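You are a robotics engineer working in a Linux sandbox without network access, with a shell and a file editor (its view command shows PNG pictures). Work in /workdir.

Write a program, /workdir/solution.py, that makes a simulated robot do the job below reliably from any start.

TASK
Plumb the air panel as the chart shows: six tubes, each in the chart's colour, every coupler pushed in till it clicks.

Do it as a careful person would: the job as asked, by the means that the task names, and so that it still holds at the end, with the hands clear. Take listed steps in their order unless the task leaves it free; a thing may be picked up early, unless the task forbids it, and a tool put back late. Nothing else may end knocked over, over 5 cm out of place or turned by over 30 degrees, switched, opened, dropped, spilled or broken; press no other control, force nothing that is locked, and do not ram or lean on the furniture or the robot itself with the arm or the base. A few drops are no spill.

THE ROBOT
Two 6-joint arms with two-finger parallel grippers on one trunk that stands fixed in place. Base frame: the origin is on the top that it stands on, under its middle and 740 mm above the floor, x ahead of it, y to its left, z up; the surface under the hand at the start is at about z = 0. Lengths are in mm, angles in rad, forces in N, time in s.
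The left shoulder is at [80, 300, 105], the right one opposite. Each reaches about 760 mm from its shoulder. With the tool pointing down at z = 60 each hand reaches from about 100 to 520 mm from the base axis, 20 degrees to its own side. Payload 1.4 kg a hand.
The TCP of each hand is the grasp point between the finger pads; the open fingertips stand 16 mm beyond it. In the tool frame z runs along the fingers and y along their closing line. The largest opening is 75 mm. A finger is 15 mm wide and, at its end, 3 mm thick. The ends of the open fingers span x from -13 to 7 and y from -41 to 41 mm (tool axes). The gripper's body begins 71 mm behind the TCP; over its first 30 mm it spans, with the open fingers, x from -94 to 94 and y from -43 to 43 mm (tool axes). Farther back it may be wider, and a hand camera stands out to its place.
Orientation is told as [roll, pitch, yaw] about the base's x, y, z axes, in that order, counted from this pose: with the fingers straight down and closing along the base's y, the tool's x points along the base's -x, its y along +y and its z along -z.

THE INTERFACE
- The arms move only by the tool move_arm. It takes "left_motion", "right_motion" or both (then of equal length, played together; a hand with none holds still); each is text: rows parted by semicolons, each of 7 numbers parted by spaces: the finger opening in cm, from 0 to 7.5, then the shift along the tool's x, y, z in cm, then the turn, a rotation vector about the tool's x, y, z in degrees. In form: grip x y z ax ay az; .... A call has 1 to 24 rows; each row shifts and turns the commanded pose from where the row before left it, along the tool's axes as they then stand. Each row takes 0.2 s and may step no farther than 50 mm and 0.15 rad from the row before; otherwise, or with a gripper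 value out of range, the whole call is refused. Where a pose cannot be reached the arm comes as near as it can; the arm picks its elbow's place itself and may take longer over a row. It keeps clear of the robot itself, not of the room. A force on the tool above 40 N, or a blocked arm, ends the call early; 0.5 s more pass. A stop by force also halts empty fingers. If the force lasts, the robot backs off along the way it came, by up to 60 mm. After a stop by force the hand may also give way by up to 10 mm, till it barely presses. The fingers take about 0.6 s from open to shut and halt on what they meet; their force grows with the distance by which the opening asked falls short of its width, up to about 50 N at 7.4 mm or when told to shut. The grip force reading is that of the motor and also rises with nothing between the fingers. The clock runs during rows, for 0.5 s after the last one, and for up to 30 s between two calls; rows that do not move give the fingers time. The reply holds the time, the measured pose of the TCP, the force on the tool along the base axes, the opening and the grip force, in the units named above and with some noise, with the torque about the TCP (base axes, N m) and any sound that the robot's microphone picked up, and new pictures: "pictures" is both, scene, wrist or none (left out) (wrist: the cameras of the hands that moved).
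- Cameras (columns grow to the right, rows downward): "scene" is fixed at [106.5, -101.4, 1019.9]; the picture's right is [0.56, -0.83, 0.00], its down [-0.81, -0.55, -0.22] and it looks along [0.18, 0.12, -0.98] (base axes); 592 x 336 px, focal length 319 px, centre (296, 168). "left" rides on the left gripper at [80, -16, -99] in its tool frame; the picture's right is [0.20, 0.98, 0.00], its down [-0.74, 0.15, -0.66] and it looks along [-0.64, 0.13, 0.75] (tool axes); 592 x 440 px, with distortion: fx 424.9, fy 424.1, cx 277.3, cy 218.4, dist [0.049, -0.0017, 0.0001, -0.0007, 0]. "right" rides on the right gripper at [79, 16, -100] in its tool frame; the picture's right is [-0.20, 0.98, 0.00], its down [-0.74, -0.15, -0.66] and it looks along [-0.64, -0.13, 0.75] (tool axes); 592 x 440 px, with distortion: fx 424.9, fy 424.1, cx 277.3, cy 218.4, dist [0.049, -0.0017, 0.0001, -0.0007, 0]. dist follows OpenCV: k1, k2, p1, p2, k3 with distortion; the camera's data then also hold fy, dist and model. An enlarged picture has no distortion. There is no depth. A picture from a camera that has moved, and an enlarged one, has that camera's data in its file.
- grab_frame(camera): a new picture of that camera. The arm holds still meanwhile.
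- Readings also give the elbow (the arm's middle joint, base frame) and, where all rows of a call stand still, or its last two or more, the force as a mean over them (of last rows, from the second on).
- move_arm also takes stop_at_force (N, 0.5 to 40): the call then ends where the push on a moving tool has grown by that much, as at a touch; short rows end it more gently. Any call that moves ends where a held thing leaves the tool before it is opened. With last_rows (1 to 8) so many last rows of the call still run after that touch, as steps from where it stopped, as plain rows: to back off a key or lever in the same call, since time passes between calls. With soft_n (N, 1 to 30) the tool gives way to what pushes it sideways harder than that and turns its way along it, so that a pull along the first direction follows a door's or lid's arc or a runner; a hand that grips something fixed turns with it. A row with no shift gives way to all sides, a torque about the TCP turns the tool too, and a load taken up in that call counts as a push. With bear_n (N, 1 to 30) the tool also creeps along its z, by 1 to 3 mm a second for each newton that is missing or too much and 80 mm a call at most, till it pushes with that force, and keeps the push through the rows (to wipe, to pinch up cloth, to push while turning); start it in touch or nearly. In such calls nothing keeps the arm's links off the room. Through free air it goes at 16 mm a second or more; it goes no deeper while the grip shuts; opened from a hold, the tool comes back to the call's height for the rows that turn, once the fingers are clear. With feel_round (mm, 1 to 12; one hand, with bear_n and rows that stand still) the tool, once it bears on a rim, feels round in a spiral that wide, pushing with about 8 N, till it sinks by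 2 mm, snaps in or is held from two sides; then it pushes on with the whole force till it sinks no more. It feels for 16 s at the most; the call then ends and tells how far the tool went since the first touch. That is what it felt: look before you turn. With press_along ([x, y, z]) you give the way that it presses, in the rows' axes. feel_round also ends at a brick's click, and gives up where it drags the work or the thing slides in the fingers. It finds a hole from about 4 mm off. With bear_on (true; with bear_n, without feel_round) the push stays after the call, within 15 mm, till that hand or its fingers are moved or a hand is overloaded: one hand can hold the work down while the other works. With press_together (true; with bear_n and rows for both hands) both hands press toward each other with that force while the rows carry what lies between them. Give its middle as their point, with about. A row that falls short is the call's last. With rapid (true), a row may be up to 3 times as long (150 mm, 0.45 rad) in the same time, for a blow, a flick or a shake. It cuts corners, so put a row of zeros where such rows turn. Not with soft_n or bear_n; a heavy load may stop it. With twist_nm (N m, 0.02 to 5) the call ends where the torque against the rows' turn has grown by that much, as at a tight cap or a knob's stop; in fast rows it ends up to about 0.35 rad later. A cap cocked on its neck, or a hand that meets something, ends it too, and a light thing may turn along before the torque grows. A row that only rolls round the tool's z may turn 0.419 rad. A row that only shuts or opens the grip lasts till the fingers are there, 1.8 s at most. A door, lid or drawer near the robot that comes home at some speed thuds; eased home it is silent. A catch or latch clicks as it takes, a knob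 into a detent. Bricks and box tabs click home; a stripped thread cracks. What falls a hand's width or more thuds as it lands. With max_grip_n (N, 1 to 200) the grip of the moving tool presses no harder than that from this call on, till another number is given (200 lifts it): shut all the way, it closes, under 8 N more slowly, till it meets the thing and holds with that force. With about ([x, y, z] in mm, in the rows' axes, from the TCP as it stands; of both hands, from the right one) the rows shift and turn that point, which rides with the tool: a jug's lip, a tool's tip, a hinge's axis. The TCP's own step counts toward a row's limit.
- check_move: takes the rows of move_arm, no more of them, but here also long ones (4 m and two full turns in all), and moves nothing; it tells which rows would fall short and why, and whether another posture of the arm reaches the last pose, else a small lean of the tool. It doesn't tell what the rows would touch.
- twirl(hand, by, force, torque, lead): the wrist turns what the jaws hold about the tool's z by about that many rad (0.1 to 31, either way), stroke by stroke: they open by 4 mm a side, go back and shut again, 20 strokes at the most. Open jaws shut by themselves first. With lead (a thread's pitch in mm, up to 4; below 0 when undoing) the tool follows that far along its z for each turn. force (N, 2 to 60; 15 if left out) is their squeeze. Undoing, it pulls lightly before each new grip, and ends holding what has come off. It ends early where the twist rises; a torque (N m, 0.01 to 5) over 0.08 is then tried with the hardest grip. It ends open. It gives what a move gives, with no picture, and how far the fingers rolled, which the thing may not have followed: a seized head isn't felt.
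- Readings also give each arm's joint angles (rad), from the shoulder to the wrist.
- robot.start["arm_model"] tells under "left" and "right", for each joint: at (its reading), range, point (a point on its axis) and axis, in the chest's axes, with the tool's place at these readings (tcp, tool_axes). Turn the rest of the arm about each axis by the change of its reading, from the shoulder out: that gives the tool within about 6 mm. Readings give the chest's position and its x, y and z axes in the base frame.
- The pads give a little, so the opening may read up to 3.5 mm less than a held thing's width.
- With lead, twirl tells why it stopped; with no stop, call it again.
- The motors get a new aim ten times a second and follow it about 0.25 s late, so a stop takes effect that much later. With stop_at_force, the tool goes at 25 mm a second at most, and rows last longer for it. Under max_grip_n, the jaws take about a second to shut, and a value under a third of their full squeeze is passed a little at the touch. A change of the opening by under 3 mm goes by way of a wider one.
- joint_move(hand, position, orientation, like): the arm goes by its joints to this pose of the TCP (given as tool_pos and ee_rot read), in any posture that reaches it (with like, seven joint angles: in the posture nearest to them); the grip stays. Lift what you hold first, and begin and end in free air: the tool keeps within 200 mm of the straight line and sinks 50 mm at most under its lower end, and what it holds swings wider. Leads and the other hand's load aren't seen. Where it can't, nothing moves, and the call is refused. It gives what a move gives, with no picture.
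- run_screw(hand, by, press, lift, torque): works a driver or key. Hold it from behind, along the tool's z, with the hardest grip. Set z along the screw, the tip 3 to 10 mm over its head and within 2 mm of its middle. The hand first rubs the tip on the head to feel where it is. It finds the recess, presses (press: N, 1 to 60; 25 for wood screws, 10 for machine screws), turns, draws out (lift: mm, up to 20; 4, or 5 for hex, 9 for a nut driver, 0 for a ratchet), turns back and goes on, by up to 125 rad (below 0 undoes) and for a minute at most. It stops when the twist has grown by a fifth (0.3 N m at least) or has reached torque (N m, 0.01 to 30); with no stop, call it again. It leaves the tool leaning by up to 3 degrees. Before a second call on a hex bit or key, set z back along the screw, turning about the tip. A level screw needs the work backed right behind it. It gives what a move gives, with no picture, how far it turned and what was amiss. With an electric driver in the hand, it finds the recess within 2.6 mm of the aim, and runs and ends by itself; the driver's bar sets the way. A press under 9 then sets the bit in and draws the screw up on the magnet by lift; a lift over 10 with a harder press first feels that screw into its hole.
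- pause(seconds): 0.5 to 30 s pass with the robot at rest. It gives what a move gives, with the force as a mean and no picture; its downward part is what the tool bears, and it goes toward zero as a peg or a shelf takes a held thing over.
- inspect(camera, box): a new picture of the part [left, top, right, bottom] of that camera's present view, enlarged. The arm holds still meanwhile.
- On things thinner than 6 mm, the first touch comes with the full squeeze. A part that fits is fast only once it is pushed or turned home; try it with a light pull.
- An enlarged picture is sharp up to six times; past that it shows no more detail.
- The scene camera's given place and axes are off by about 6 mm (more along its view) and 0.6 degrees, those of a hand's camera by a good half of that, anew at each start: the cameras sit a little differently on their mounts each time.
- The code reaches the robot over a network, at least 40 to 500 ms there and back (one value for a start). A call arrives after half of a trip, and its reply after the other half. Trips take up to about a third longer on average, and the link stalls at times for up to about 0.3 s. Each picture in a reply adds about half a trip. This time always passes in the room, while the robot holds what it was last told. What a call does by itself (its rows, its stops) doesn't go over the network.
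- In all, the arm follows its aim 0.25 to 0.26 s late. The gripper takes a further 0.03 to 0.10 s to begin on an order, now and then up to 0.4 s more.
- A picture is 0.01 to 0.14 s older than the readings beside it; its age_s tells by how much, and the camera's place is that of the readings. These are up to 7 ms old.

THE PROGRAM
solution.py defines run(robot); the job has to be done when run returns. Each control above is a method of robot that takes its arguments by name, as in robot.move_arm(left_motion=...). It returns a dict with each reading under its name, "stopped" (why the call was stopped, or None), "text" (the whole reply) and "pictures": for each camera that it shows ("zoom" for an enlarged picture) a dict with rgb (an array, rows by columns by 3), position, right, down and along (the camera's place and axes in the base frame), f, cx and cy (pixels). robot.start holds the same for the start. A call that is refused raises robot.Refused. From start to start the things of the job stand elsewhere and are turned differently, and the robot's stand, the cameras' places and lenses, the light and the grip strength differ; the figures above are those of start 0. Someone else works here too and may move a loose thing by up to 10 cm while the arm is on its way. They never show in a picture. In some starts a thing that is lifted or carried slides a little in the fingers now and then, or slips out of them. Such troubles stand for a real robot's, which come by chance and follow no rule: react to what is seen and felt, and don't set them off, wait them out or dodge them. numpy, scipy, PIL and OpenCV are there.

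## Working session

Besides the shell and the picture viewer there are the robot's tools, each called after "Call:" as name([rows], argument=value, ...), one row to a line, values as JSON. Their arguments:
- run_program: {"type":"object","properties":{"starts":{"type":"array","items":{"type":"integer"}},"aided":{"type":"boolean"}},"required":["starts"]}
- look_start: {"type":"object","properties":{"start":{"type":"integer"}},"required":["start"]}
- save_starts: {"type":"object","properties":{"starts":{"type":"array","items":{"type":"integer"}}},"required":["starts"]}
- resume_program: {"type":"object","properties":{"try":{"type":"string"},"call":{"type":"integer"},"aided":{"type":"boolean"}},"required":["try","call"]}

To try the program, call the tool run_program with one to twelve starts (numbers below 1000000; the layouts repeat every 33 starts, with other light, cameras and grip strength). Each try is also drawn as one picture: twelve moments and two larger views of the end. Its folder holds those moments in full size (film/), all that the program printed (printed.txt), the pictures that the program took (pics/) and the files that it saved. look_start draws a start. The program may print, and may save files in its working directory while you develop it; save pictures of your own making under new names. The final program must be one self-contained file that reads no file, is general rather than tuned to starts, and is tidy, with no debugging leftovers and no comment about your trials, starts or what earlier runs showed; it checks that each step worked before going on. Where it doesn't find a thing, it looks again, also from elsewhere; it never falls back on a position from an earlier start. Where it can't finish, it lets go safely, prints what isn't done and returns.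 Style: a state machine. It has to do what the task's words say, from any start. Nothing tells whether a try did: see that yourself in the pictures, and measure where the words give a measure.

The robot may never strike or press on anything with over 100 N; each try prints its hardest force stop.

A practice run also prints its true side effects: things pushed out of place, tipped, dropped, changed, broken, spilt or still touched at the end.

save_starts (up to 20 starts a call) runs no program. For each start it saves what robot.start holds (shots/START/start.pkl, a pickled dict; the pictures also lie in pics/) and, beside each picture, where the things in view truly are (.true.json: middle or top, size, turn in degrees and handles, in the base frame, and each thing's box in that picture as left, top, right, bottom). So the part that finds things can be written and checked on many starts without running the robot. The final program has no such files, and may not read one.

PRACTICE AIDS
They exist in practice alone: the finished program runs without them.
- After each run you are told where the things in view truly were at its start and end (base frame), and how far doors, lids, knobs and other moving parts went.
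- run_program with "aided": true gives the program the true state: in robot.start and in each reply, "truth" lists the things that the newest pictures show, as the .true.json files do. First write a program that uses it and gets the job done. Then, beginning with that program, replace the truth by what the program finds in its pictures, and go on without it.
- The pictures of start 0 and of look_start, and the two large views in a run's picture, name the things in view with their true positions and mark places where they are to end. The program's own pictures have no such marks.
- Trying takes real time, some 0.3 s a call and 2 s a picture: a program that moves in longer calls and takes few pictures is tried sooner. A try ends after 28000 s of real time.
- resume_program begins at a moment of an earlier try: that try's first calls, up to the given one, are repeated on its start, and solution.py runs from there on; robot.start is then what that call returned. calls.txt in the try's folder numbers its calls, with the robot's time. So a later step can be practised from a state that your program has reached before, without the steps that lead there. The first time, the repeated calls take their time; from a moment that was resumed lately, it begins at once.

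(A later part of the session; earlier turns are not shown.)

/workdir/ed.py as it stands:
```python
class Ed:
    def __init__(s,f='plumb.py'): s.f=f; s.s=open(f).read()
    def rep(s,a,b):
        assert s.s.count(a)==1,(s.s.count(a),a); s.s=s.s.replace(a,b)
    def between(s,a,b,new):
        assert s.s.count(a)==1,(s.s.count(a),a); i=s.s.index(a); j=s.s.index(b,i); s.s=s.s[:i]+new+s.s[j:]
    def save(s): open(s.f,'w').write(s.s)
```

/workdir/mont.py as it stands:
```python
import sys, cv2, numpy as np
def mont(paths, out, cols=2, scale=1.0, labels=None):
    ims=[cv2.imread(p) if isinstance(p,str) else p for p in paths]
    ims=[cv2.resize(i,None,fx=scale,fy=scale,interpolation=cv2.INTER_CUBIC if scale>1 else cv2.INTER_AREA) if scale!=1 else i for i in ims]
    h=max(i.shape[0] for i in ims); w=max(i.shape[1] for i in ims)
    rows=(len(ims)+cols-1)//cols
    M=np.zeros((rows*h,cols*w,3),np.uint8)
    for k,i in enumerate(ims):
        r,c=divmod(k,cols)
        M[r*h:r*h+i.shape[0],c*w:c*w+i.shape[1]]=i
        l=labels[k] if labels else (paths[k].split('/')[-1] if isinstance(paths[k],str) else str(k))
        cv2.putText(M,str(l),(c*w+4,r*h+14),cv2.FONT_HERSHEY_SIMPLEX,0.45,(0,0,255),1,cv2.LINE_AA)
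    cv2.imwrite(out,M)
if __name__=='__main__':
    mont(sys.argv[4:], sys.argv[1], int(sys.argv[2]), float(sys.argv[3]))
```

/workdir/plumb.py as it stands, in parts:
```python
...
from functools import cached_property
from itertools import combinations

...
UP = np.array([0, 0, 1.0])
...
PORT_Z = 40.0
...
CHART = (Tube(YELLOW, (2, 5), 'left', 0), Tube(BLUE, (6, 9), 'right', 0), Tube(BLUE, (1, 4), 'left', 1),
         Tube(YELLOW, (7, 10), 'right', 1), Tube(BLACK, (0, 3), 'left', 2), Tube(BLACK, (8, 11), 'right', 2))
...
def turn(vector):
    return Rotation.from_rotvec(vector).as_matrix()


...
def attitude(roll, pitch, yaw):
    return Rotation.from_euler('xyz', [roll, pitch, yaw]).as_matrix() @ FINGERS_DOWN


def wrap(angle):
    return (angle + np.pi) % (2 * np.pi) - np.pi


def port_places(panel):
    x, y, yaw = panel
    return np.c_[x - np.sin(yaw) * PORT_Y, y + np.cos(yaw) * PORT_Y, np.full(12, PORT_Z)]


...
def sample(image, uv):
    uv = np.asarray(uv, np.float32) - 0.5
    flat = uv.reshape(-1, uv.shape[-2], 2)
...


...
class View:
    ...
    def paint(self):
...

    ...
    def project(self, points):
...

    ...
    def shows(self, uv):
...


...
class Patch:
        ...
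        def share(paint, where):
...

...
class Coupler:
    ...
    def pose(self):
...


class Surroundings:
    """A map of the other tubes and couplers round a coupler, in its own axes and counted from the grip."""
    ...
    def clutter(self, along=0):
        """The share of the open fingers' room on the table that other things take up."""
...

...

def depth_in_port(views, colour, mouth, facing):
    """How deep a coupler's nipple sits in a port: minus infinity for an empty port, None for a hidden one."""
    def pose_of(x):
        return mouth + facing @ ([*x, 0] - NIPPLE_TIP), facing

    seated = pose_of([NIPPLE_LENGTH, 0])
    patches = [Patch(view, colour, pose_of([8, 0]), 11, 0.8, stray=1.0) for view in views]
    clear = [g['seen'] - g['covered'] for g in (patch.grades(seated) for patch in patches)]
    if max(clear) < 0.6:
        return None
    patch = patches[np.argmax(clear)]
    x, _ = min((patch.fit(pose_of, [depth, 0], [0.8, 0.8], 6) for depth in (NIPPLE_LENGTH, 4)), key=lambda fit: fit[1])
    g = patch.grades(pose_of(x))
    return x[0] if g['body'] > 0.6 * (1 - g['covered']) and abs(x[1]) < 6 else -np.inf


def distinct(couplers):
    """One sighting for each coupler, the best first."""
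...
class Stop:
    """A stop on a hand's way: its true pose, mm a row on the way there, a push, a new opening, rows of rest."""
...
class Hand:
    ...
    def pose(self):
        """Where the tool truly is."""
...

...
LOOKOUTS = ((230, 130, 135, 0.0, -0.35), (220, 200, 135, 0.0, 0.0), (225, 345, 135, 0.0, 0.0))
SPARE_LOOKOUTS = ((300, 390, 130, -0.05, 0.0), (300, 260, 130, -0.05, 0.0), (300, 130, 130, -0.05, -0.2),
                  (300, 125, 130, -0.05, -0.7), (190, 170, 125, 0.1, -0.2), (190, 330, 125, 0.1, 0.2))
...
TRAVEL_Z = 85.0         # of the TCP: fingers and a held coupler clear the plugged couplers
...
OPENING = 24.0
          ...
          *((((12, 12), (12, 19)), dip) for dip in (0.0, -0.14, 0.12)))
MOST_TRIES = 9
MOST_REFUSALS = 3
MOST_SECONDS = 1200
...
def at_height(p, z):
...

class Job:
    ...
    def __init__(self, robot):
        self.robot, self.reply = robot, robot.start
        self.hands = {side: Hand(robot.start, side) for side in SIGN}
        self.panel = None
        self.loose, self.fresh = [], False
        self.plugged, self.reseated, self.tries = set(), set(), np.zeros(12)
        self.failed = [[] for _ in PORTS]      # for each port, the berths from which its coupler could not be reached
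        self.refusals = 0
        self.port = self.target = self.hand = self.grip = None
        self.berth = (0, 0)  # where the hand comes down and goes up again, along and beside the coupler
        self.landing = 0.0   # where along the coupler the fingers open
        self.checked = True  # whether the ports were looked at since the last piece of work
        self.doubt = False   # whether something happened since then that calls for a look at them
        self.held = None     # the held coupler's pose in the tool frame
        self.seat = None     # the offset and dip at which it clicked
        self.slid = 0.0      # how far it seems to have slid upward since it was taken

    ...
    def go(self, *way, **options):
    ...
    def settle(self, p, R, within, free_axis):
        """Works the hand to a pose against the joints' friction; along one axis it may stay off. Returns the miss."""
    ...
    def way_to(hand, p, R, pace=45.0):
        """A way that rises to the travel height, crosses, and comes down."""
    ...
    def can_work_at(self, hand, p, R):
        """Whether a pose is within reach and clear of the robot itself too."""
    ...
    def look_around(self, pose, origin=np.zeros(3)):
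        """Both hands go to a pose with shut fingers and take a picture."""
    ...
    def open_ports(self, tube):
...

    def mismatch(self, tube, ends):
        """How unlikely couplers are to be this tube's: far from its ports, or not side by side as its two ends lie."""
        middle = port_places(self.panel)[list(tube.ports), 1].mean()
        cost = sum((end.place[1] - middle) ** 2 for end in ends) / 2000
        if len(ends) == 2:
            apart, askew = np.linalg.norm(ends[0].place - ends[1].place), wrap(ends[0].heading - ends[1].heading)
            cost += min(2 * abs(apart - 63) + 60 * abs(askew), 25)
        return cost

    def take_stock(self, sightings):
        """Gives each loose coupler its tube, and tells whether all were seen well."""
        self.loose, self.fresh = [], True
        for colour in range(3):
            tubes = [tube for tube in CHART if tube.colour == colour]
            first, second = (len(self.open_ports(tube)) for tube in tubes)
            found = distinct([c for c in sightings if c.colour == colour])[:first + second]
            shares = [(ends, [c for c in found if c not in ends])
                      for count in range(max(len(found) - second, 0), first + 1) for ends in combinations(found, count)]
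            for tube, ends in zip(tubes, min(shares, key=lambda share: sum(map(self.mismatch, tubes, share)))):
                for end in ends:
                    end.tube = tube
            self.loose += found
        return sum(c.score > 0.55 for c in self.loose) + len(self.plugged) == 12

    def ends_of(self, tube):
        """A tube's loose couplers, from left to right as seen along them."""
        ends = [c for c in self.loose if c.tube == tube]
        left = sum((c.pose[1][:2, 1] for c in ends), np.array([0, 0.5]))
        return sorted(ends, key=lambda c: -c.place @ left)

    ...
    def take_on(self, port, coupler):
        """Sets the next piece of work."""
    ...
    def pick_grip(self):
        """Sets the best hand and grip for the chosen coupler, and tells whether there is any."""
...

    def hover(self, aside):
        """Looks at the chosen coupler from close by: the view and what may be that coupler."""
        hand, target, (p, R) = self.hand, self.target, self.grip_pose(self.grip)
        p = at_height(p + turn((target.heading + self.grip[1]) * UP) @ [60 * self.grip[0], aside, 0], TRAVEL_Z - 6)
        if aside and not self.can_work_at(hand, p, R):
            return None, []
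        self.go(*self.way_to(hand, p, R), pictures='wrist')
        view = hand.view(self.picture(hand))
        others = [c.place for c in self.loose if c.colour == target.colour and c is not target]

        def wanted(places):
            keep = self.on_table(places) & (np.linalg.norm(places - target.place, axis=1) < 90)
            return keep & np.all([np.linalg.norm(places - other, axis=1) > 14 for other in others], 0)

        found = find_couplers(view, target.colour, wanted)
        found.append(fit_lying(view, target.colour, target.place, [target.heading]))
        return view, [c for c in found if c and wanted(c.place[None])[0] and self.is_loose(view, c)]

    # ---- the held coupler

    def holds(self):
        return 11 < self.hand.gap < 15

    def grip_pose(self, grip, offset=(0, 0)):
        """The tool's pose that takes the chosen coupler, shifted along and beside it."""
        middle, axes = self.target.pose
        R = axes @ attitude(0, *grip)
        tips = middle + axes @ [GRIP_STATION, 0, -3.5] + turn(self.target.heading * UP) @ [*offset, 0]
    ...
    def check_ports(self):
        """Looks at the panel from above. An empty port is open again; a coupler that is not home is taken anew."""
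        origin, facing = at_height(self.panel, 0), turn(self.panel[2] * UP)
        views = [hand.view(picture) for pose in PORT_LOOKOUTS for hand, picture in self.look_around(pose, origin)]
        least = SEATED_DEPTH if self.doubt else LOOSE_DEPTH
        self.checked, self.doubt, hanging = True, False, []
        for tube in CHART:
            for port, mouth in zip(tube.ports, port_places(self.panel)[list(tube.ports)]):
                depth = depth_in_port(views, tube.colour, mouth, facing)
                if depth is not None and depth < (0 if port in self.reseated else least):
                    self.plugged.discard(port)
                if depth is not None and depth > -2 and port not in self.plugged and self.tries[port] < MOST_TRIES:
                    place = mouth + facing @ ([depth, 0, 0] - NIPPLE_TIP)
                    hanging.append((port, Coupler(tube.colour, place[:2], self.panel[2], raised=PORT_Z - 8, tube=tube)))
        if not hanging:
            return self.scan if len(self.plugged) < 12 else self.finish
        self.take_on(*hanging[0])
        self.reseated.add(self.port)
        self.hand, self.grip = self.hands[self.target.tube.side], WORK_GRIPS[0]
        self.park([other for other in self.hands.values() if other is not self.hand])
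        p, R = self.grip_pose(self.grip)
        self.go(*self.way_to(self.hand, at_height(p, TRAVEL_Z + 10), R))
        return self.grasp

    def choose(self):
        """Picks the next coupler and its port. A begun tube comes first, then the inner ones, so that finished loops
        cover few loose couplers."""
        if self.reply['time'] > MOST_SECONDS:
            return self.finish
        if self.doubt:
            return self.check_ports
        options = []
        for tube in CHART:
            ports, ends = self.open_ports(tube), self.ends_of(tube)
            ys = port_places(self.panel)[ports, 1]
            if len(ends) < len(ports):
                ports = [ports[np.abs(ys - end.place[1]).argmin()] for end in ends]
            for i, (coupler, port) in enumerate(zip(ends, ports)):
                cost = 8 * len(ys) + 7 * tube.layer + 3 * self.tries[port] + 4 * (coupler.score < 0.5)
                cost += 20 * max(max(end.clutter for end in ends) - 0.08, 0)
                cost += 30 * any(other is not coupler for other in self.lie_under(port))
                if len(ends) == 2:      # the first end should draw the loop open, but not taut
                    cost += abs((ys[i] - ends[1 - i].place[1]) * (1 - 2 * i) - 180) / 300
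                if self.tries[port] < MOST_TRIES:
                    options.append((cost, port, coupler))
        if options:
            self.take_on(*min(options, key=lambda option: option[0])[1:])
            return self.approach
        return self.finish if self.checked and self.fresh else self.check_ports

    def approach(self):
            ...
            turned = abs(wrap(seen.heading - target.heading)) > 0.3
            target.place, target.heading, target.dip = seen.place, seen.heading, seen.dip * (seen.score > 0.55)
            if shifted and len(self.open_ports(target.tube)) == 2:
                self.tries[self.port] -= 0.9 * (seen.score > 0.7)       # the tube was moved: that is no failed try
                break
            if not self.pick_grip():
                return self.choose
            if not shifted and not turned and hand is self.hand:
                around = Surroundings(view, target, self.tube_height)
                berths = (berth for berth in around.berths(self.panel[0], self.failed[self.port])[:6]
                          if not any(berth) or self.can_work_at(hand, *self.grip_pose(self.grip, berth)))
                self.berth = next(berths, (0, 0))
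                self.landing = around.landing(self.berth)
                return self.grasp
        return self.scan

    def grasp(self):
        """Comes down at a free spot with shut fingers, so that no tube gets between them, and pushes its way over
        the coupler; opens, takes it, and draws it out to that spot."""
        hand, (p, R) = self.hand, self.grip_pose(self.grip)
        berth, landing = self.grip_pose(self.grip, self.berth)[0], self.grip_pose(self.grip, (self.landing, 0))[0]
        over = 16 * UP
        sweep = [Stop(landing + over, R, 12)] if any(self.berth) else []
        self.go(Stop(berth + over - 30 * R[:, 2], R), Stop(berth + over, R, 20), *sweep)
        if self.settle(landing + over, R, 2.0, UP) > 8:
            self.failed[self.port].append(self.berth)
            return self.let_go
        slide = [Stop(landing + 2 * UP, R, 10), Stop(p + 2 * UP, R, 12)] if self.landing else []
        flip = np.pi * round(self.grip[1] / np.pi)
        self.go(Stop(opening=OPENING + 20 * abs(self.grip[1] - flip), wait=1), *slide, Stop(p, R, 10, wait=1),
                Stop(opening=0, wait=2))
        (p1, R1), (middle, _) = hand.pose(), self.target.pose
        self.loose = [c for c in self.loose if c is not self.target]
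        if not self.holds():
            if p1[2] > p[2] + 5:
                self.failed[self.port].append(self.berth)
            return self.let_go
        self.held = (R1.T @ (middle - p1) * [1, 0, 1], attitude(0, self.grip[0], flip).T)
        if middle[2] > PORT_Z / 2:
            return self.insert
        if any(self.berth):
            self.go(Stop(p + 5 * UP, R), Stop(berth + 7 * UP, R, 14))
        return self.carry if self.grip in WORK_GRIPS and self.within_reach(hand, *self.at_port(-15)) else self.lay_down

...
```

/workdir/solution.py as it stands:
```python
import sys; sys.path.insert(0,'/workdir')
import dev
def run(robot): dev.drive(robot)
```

View /workdir/runs/027_start135/film.png

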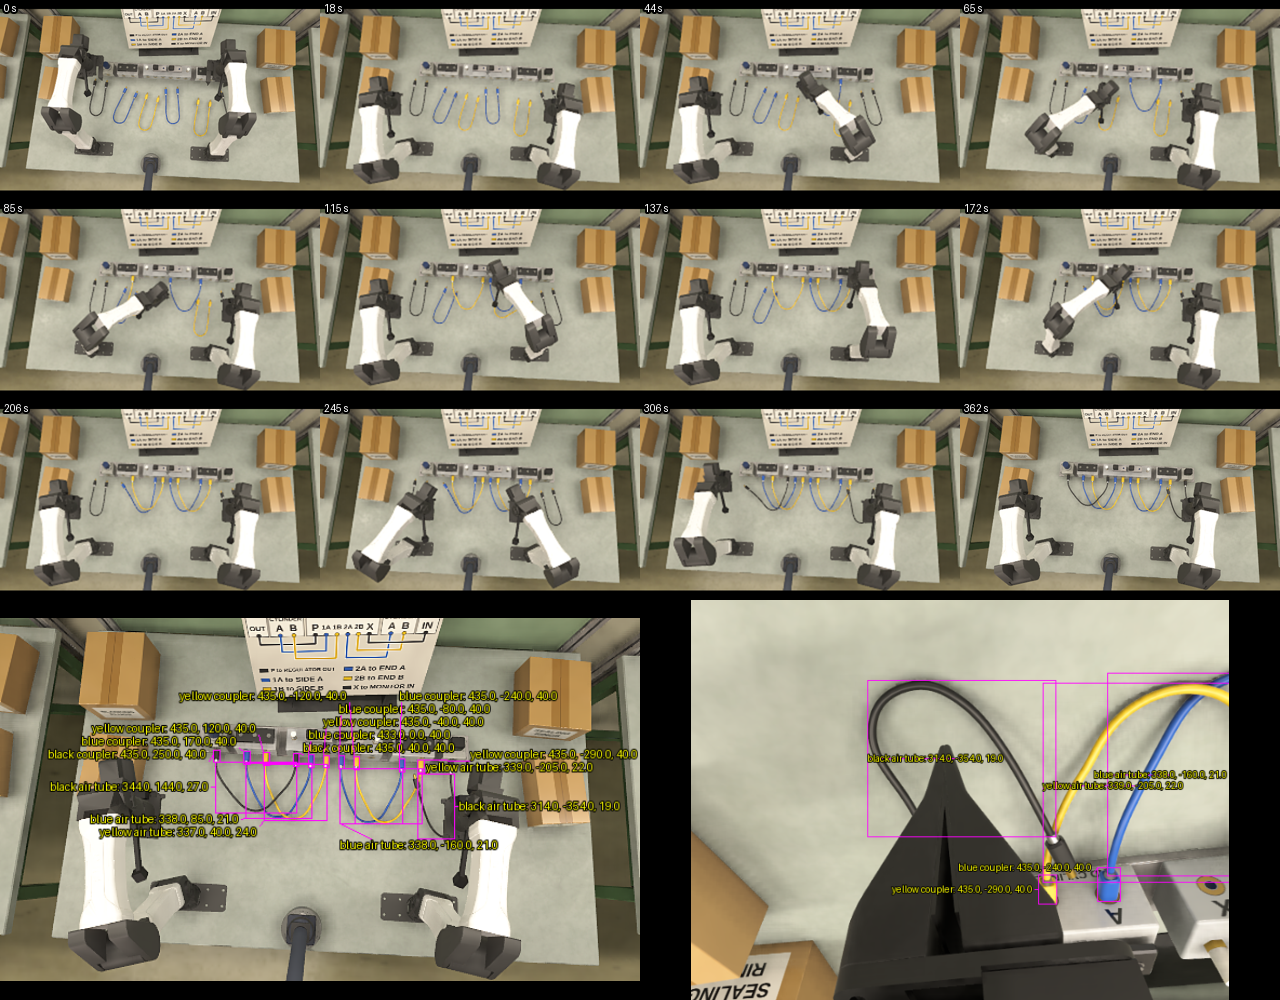

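```bash
cd /workdir && cp plumb.py plumb_v6.py && cat > a_.py <<'E'
from ed import Ed
e=Ed()
e.rep('''def depth_in_port(''','''def lying_bits(views, colour, places):
    """Straight bits of tube that lie on the table at these places, as stand-ins for couplers, each with a view of it.

    A raised tube seems to be elsewhere in each view, and so is left out.
    """
    uvs = [view.project(np.c_[places, np.full(len(places), 3.5)]) for view in views]
    seen = np.array([view.shows(uv) for view, uv in zip(views, uvs)])
    painted = seen & [sample(view.paint[..., colour], uv) > 0.5 for view, uv in zip(views, uvs)]
    agreed = (painted.sum(0) >= 2) & (painted.sum(0) > 0.6 * seen.sum(0))
    points, bits = places[agreed], []
    for point, shown in zip(points, painted.T[agreed]):
        near = points[np.linalg.norm(points - point, axis=1) < 14]
        (width, length), axes = np.linalg.eigh(np.cov(near.T, bias=True))
        if length > 45 and width < 7 and all(np.linalg.norm(point - bit.place) > 10 for bit, _ in bits):
            bit = Coupler(colour, near.mean(0), np.arctan2(*axes[::-1, 1] * np.copysign(1, axes[0, 1])), raised=-1.0)
            view = min(compress(views, shown), key=lambda view: np.linalg.norm(view.pos[:2] - point))
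            bit.clutter = Surroundings(view, bit).clutter()
            bits.append((bit, view))
    return bits


def depth_in_port(''')
e.rep('from itertools import combinations','from itertools import combinations, compress')
e.between('    def mismatch(self, tube, ends):','    def ends_of(self, tube):','''    def mismatch(self, tube, ends):
        """How unlikely couplers are to be this tube's loose ends: too few, badly seen, far from its ports, or not
        side by side as an untouched tube's are."""
        middle = port_places(self.panel)[list(tube.ports), 1].mean()
        cost = 80 * (len(self.open_ports(tube)) - len(ends))
        cost += sum((end.place[1] - middle) ** 2 / 2000 + 60 * (1 - end.score) for end in ends)
        if len(ends) == 2:
            apart, askew = np.linalg.norm(ends[0].place - ends[1].place), wrap(ends[0].heading - ends[1].heading)
            cost += min(2 * abs(apart - 63) + 60 * abs(askew), 25)
        return cost

    def take_stock(self, sightings):
        """Gives each loose coupler its tube, and tells whether all were seen well."""
        self.loose, self.fresh = [], True
        for colour in range(3):
            tubes = [tube for tube in CHART if tube.colour == colour]
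            found = distinct([c for c in sightings if c.colour == colour])[:6]
            choices = [[ends for count in range(len(self.open_ports(tube)) + 1) for ends in combinations(found, count)]
                       for tube in tubes]
            shares = [share for share in product(*choices) if not set(share[0]) & set(share[1])]
            for tube, ends in zip(tubes, min(shares, key=lambda share: sum(map(self.mismatch, tubes, share)))):
                for end in ends:
                    end.tube = tube
                    self.loose.append(end)
        return sum(c.score > 0.55 for c in self.loose) + len(self.plugged) == 12

''')
e.rep('from itertools import combinations, compress','from itertools import combinations, compress, product')
# berth choice and closing in become helpers
e.between('''                around = Surroundings(view, target, self.tube_height)''','''                return self.grasp
        return self.scan''','''                self.pick_berth(view)
''')
e.rep('''    def hover(self, aside):''','''    def pick_berth(self, view):
        """Sets where the fingers come down, and where they open."""
        around = Surroundings(view, self.target, self.tube_height)
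        berths = (berth for berth in around.berths(self.panel[0], self.failed[self.port])[:6]
                  if not any(berth) or self.can_work_at(self.hand, *self.grip_pose(self.grip, berth)))
        self.berth = next(berths, (0, 0))
        self.landing = around.landing(self.berth)

    def hover(self, aside):''')
e.rep('''    # ---- the held coupler
''','''    def close_in(self):
        """Comes down at the berth with shut fingers, so that no tube gets between them, pushes its way over the
        target, opens, goes down and shuts. Tells whether nothing held the hand up."""
        p, R = self.grip_pose(self.grip)
        berth, landing = self.grip_pose(self.grip, self.berth)[0], self.grip_pose(self.grip, (self.landing, 0))[0]
        over = 16 * UP
        sweep = [Stop(landing + over, R, 12)] if any(self.berth) else []
        self.go(Stop(berth + over - 30 * R[:, 2], R), Stop(berth + over, R, 20), *sweep)
        if self.settle(landing + over, R, 2.0, UP) > 8:
            return False
        slide = [Stop(landing + 3 * UP, R, 10), Stop(p + 3 * UP, R, 12)] if self.landing else []
        slant = abs(np.sin(self.grip[1]))
        self.go(Stop(opening=OPENING + 20 * slant, wait=1), *slide, Stop(p, R, 10, wait=1), Stop(opening=0, wait=2))
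        return self.hand.pose()[0][2] < p[2] + 5

    # ---- the held coupler
''')
e.between('    def grasp(self):','        if middle[2] > PORT_Z / 2:','''    def grasp(self):
        """Takes the coupler and draws it out to the berth."""
        hand, (p, R), (middle, _) = self.hand, self.grip_pose(self.grip), self.target.pose
        reached = self.close_in()
        self.loose = [c for c in self.loose if c is not self.target]
        if not self.holds():
            if not reached:
                self.failed[self.port].append(self.berth)
            return self.let_go
        (p1, R1), flip = hand.pose(), np.pi * round(self.grip[1] / np.pi)
        self.held = (R1.T @ (middle - p1) * [1, 0, 1], attitude(0, self.grip[0], flip).T)
''')
e.rep('''Stop(berth + 7 * UP, R, 14))''','''Stop(self.grip_pose(self.grip, self.berth)[0] + 7 * UP, R, 14))''')
e.rep('''            return self.approach
        return self.finish if self.checked and self.fresh else self.check_ports
''','''            stuck = self.tries[self.port] > TRIES_A_TUG * (self.tugs[self.target.tube] + 1)
            return self.tug if stuck else self.approach
        if not (self.checked and self.fresh):
            return self.check_ports
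        for tube in CHART:
            if self.open_ports(tube) and self.tugs[tube] < MOST_TUGS:
                middle = port_places(self.panel)[list(tube.ports), :2].mean(0)
                self.take_on(self.open_ports(tube)[0], Coupler(tube.colour, middle, 0.0, tube=tube))
                return self.tug
        return self.finish

    def tug(self):
        """Draws a coupler that cannot be found or taken out of its place, by a bit of its tube that lies free."""
        tube, place = self.target.tube, self.target.place
        self.tugs[tube] += 1
        poses = LOOKOUTS + SPARE_LOOKOUTS[:3]
        views = [hand.view(picture) for pose in poses for hand, picture in self.look_around(pose)]
        places = np.mgrid[-150:-30:2.0, -200:200:2.0].reshape(2, -1).T + (0, place[1] - self.panel[1])
        bits = lying_bits(views, tube.colour, self.panel[:2] + places @ turn(self.panel[2] * UP)[:2, :2].T)
        bits.sort(key=lambda pair: pair[0].clutter + abs(np.linalg.norm(pair[0].place - place) - 60) / 600)
        for self.target, view in bits:
            self.target.tube = tube
            if self.pick_grip():
                self.pick_berth(view)
                p, R = self.grip_pose(self.grip, self.berth)
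                self.go(*self.way_to(self.hand, at_height(p, TRAVEL_Z), R))
                if self.close_in() and self.hand.gap > 1.5:
                    start, end = (self.grip_pose(self.grip, (along, 0))[0] + 8 * UP for along in (0, -40))
                    self.go(Stop(start, R), Stop(end - [20, 0, 0], R, 15))
                return self.let_go
        return self.scan
''')
e.rep('''MOST_TRIES = 9
''','''MOST_TRIES = 13         # for one port
TRIES_A_TUG = 3
MOST_TUGS = 4           # for one tube
''')
e.rep('''        self.refusals = 0
''','''        self.tugs, self.refusals = dict.fromkeys(CHART, 0), 0
''')
e.save()
E
python3 a_.py; awk 'length>120 {print FNR": "$0}' plumb.py
cat > a_.py <<'E'
import sys,data,plumb,numpy as np,cv2
from plumb import *
from mont import mont
ims=[]
for run,lo,hi,col in (('027_start135',197,199,2),('027_start135',155,157,2),('025_start162',107,109,2),('025_start162',107,109,1),('025_start141',55,57,1),('024_start85',73,75,0)):
    V=[(v,d) for n,s,side,v,d,t in data.views(run,('scan',)) if lo<=n<=hi]; pan=V[0][1]['panel']; views=[v for v,_ in V]
    places=np.mgrid[-150:-30:2.0,-440:440:2.0].reshape(2,-1).T
    bits=lying_bits(views,col,pan[:2]+places@turn(pan[2]*UP)[:2,:2].T)
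    print(run,col,len(views),[(*b.place.round().astype(int).tolist(),int(np.degrees(b.heading)),round(float(b.clutter),2)) for b,_ in bits])
    k=np.argsort([-sum(v.shows(v.project(np.array([[*b.place,3.5]])))[0] for b,_ in bits) for v in views])[0]
    v=views[k]; im=v.rgb[...,::-1].copy()
    for b,_ in bits:
        d=np.array([np.cos(b.heading),np.sin(b.heading)])
        uv=v.project(np.array([[*b.place,3.5],[*(b.place+8*d),3.5]])).astype(int); cv2.circle(im,tuple(uv[0]),3,(0,0,255),-1); cv2.line(im,tuple(uv[0]),tuple(uv[1]),(0,255,0),1)
    ims.append(im)
mont(ims,'v/a.png',3,1.0,[str(i) for i in range(6)])
E
python3 a_.py
```

```text
027_start135 2 6 [(315, 138, 78, 0.01), (317, 149, 71, 0.0), (321, 157, 61, 0.0), (326, 165, 52, 0.0), (328, 98, -47, 0.02), (333, 173, 44, 0.0), (335, 90, -45, 0.01), (341, 180, 38, 0.0), (342, 83, -39, 0.17), (348, 186, 39, 0.0), (352, 75, -38, 0.19), (355, 192, 37, 0.0), (360, 68, -38, 0.03), (369, 61, -39, 0.01), (377, 55, -39, 0.01), (385, 48, -39, 0.01), (392, 42, -37, 0.01), (400, 37, -34, 0.01), (407, 32, -30, 0.01)]
027_start135 2 6 [(304, -411, -14, 0.0), (323, 264, -7, 0.0), (326, 333, -9, 0.0), (314, -413, -13, 0.0), (335, 263, -1, 0.0), (337, 331, -10, 0.0), (324, -416, -13, 0.0), (345, 262, -3, 0.0), (347, 329, -8, 0.0), (334, -418, -12, 0.0), (358, 328, -7, 0.0), (356, 262, -4, 0.0), (344, -420, -12, 0.0), (363, 261, -4, 0.0), (370, 327, -5, 0.0), (353, -423, -13, 0.0), (373, 261, -5, 0.0), (379, 326, -3, 0.01), (364, -425, -11, 0.01), (385, 259, -6, 0.0), (391, 325, -8, 0.01), (372, -427, -23, 0.01)]
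025_start162 2 6 [(299, 120, -52, 0.27), (333, 137, 8, 0.21)]
025_start162 1 6 [(313, -149, 36, 0.0), (305, 83, 30, 0.11), (321, -144, 29, 0.0), (314, 88, 23, 0.1), (329, -140, 25, 0.01), (323, 91, 21, 0.1)]
025_start141 1 6 [(293, 101, -36, 0.0), (292, 178, 35, 0.02), (303, 95, -26, 0.0), (301, 183, 25, 0.08), (309, 188, 25, 0.08), (313, 90, -25, 0.0), (318, 192, 27, 0.17), (322, 86, -24, 0.0), (327, 196, 26, 0.34), (334, 80, -27, 0.0), (335, 200, 25, 0.36), (343, 75, -26, 0.0), (353, 71, -23, 0.0), (352, 195, -55, 0.19), (363, 66, -22, 0.0), (372, 63, -21, 0.01), (381, 59, -19, 0.01), (389, 57, -19, 0.01)]
024_start85 0 6 [(298, -58, 37, 0.0), (302, -137, -27, 0.15), (293, 181, 7, 0.19), (289, 247, 2, 0.07), (306, -52, 34, 0.0), (311, -141, -21, 0.11), (302, 181, 0, 0.19), (300, 247, 0, 0.0), (314, -47, 32, 0.0), (321, -145, -19, 0.08), (311, 181, -1, 0.2), (311, 247, -2, 0.0), (323, -41, 32, 0.0), (330, -148, -19, 0.03), (318, 180, -7, 0.18), (320, 247, -1, 0.01), (333, -35, 30, 0.0), (340, -152, -19, 0.0), (333, 179, -7, 0.19), (340, -31, 27, 0.0), (351, -156, -20, 0.0), (349, -26, 27, 0.0), (361, -159, -20, 0.0), (359, -22, 25, 0.0), (370, -163, -20, 0.0), (367, -17, 25, 0.0), (378, -165, -18, 0.0), (377, -13, 24, 0.0), (385, -10, 23, 0.0)]
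```

View /workdir/v/a.png

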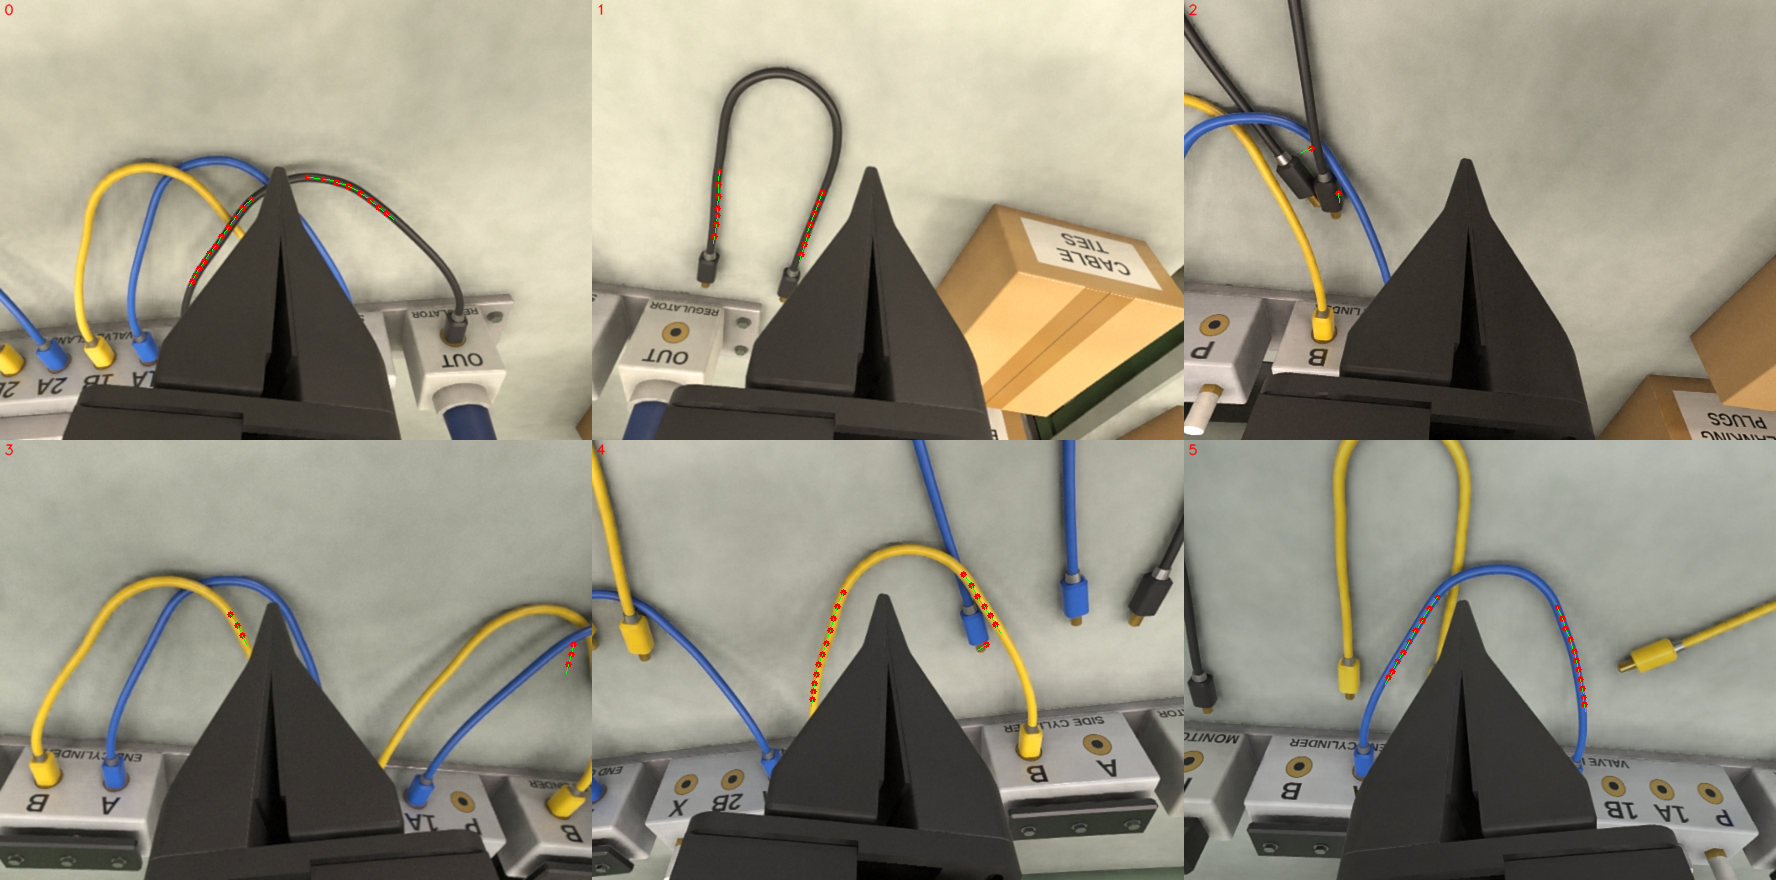

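```bash
cd /workdir && ls && wc -l plumb.py plumb_v6.py solution.py && diff plumb_v6.py plumb.py
```

```text
__pycache__
a_.py
brief.py
calls.py
core.py
data.py
dev.py
ed.py
evaldip.py
evalfit.py
evalports.py
exp.py
fit0.py
fit1.py
lay.py
lib.py
mkports.py
mkset.py
mont.py
pics
pics.py
plumb.py
plumb_v1.py
plumb_v2.py
plumb_v3.py
plumb_v4.py
plumb_v5.py
plumb_v6.py
ports.pkl
runs
see.py
set020.pkl
shots
show.py
solution.py
start0
stress.py
t0.py
t1.py
t2.py
t3.py
tips.py
v
vis0.py
wrap.py
  1289 plumb.py
  1227 plumb_v6.py
     3 solution.py
  2519 total
4c4
< from itertools import combinations
---
> from itertools import combinations, compress, product
434a435,455
> def lying_bits(views, colour, places):
>     """Straight bits of tube that lie on the table at these places, as stand-ins for couplers, each with a view of it.
> 
>     A raised tube seems to be elsewhere in each view, and so is left out.
>     """
>     uvs = [view.project(np.c_[places, np.full(len(places), 3.5)]) for view in views]
>     seen = np.array([view.shows(uv) for view, uv in zip(views, uvs)])
>     painted = seen & [sample(view.paint[..., colour], uv) > 0.5 for view, uv in zip(views, uvs)]
>     agreed = (painted.sum(0) >= 2) & (painted.sum(0) > 0.6 * seen.sum(0))
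>     points, bits = places[agreed], []
>     for point, shown in zip(points, painted.T[agreed]):
>         near = points[np.linalg.norm(points - point, axis=1) < 14]
>         (width, length), axes = np.linalg.eigh(np.cov(near.T, bias=True))
>         if length > 45 and width < 7 and all(np.linalg.norm(point - bit.place) > 10 for bit, _ in bits):
>             bit = Coupler(colour, near.mean(0), np.arctan2(*axes[::-1, 1] * np.copysign(1, axes[0, 1])), raised=-1.0)
>             view = min(compress(views, shown), key=lambda view: np.linalg.norm(view.pos[:2] - point))
>             bit.clutter = Surroundings(view, bit).clutter()
>             bits.append((bit, view))
>     return bits
> 
> 
678c699,701
< MOST_TRIES = 9
---
> MOST_TRIES = 13         # for one port
> TRIES_A_TUG = 3
> MOST_TUGS = 4           # for one tube
711c734
<         self.refusals = 0
---
>         self.tugs, self.refusals = dict.fromkeys(CHART, 0), 0
842c865,866
<         """How unlikely couplers are to be this tube's: far from its ports, or not side by side as its two ends lie."""
---
>         """How unlikely couplers are to be this tube's loose ends: too few, badly seen, far from its ports, or not
>         side by side as an untouched tube's are."""
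844c868,869
<         cost = sum((end.place[1] - middle) ** 2 for end in ends) / 2000
---
>         cost = 80 * (len(self.open_ports(tube)) - len(ends))
>         cost += sum((end.place[1] - middle) ** 2 / 2000 + 60 * (1 - end.score) for end in ends)
855,858c880,883
<             first, second = (len(self.open_ports(tube)) for tube in tubes)
<             found = distinct([c for c in sightings if c.colour == colour])[:first + second]
<             shares = [(ends, [c for c in found if c not in ends])
<                       for count in range(max(len(found) - second, 0), first + 1) for ends in combinations(found, count)]
---
>             found = distinct([c for c in sightings if c.colour == colour])[:6]
>             choices = [[ends for count in range(len(self.open_ports(tube)) + 1) for ends in combinations(found, count)]
>                        for tube in tubes]
>             shares = [share for share in product(*choices) if not set(share[0]) & set(share[1])]
862c887
<             self.loose += found
---
>                     self.loose.append(end)
904a930,937
>     def pick_berth(self, view):
>         """Sets where the fingers come down, and where they open."""
>         around = Surroundings(view, self.target, self.tube_height)
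>         berths = (berth for berth in around.berths(self.panel[0], self.failed[self.port])[:6]
>                   if not any(berth) or self.can_work_at(self.hand, *self.grip_pose(self.grip, berth)))
>         self.berth = next(berths, (0, 0))
>         self.landing = around.landing(self.berth)
> 
922a956,970
>     def close_in(self):
>         """Comes down at the berth with shut fingers, so that no tube gets between them, pushes its way over the
>         target, opens, goes down and shuts. Tells whether nothing held the hand up."""
>         p, R = self.grip_pose(self.grip)
>         berth, landing = self.grip_pose(self.grip, self.berth)[0], self.grip_pose(self.grip, (self.landing, 0))[0]
>         over = 16 * UP
>         sweep = [Stop(landing + over, R, 12)] if any(self.berth) else []
>         self.go(Stop(berth + over - 30 * R[:, 2], R), Stop(berth + over, R, 20), *sweep)
>         if self.settle(landing + over, R, 2.0, UP) > 8:
>             return False
>         slide = [Stop(landing + 3 * UP, R, 10), Stop(p + 3 * UP, R, 12)] if self.landing else []
>         slant = abs(np.sin(self.grip[1]))
>         self.go(Stop(opening=OPENING + 20 * slant, wait=1), *slide, Stop(p, R, 10, wait=1), Stop(opening=0, wait=2))
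>         return self.hand.pose()[0][2] < p[2] + 5
> 
1068,1069c1116,1146
<             return self.approach
<         return self.finish if self.checked and self.fresh else self.check_ports
---
>             stuck = self.tries[self.port] > TRIES_A_TUG * (self.tugs[self.target.tube] + 1)
>             return self.tug if stuck else self.approach
>         if not (self.checked and self.fresh):
>             return self.check_ports
>         for tube in CHART:
>             if self.open_ports(tube) and self.tugs[tube] < MOST_TUGS:
>                 middle = port_places(self.panel)[list(tube.ports), :2].mean(0)
>                 self.take_on(self.open_ports(tube)[0], Coupler(tube.colour, middle, 0.0, tube=tube))
>                 return self.tug
>         return self.finish
> 
>     def tug(self):
>         """Draws a coupler that cannot be found or taken out of its place, by a bit of its tube that lies free."""
>         tube, place = self.target.tube, self.target.place
>         self.tugs[tube] += 1
>         poses = LOOKOUTS + SPARE_LOOKOUTS[:3]
>         views = [hand.view(picture) for pose in poses for hand, picture in self.look_around(pose)]
>         places = np.mgrid[-150:-30:2.0, -200:200:2.0].reshape(2, -1).T + (0, place[1] - self.panel[1])
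>         bits = lying_bits(views, tube.colour, self.panel[:2] + places @ turn(self.panel[2] * UP)[:2, :2].T)
>         bits.sort(key=lambda pair: pair[0].clutter + abs(np.linalg.norm(pair[0].place - place) - 60) / 600)
>         for self.target, view in bits:
>             self.target.tube = tube
>             if self.pick_grip():
>                 self.pick_berth(view)
>                 p, R = self.grip_pose(self.grip, self.berth)
>                 self.go(*self.way_to(self.hand, at_height(p, TRAVEL_Z), R))
>                 if self.close_in() and self.hand.gap > 1.5:
>                     start, end = (self.grip_pose(self.grip, (along, 0))[0] + 8 * UP for along in (0, -40))
>                     self.go(Stop(start, R), Stop(end - [20, 0, 0], R, 15))
>                 return self.let_go
>         return self.scan
1095,1099c1172
<                 around = Surroundings(view, target, self.tube_height)
<                 berths = (berth for berth in around.berths(self.panel[0], self.failed[self.port])[:6]
<                           if not any(berth) or self.can_work_at(hand, *self.grip_pose(self.grip, berth)))
<                 self.berth = next(berths, (0, 0))
<                 self.landing = around.landing(self.berth)
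---
>                 self.pick_berth(view)
1104,1118c1177,1179
<         """Comes down at a free spot with shut fingers, so that no tube gets between them, and pushes its way over
<         the coupler; opens, takes it, and draws it out to that spot."""
<         hand, (p, R) = self.hand, self.grip_pose(self.grip)
<         berth, landing = self.grip_pose(self.grip, self.berth)[0], self.grip_pose(self.grip, (self.landing, 0))[0]
<         over = 16 * UP
<         sweep = [Stop(landing + over, R, 12)] if any(self.berth) else []
<         self.go(Stop(berth + over - 30 * R[:, 2], R), Stop(berth + over, R, 20), *sweep)
<         if self.settle(landing + over, R, 2.0, UP) > 8:
<             self.failed[self.port].append(self.berth)
<             return self.let_go
<         slide = [Stop(landing + 2 * UP, R, 10), Stop(p + 2 * UP, R, 12)] if self.landing else []
<         flip = np.pi * round(self.grip[1] / np.pi)
<         self.go(Stop(opening=OPENING + 20 * abs(self.grip[1] - flip), wait=1), *slide, Stop(p, R, 10, wait=1),
<                 Stop(opening=0, wait=2))
<         (p1, R1), (middle, _) = hand.pose(), self.target.pose
---
>         """Takes the coupler and draws it out to the berth."""
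>         hand, (p, R), (middle, _) = self.hand, self.grip_pose(self.grip), self.target.pose
>         reached = self.close_in()
1121c1182
<             if p1[2] > p[2] + 5:
---
>             if not reached:
1123a1185
>         (p1, R1), flip = hand.pose(), np.pi * round(self.grip[1] / np.pi)
1128c1190
<             self.go(Stop(p + 5 * UP, R), Stop(berth + 7 * UP, R, 14))
---
>             self.go(Stop(p + 5 * UP, R), Stop(self.grip_pose(self.grip, self.berth)[0] + 7 * UP, R, 14))
```

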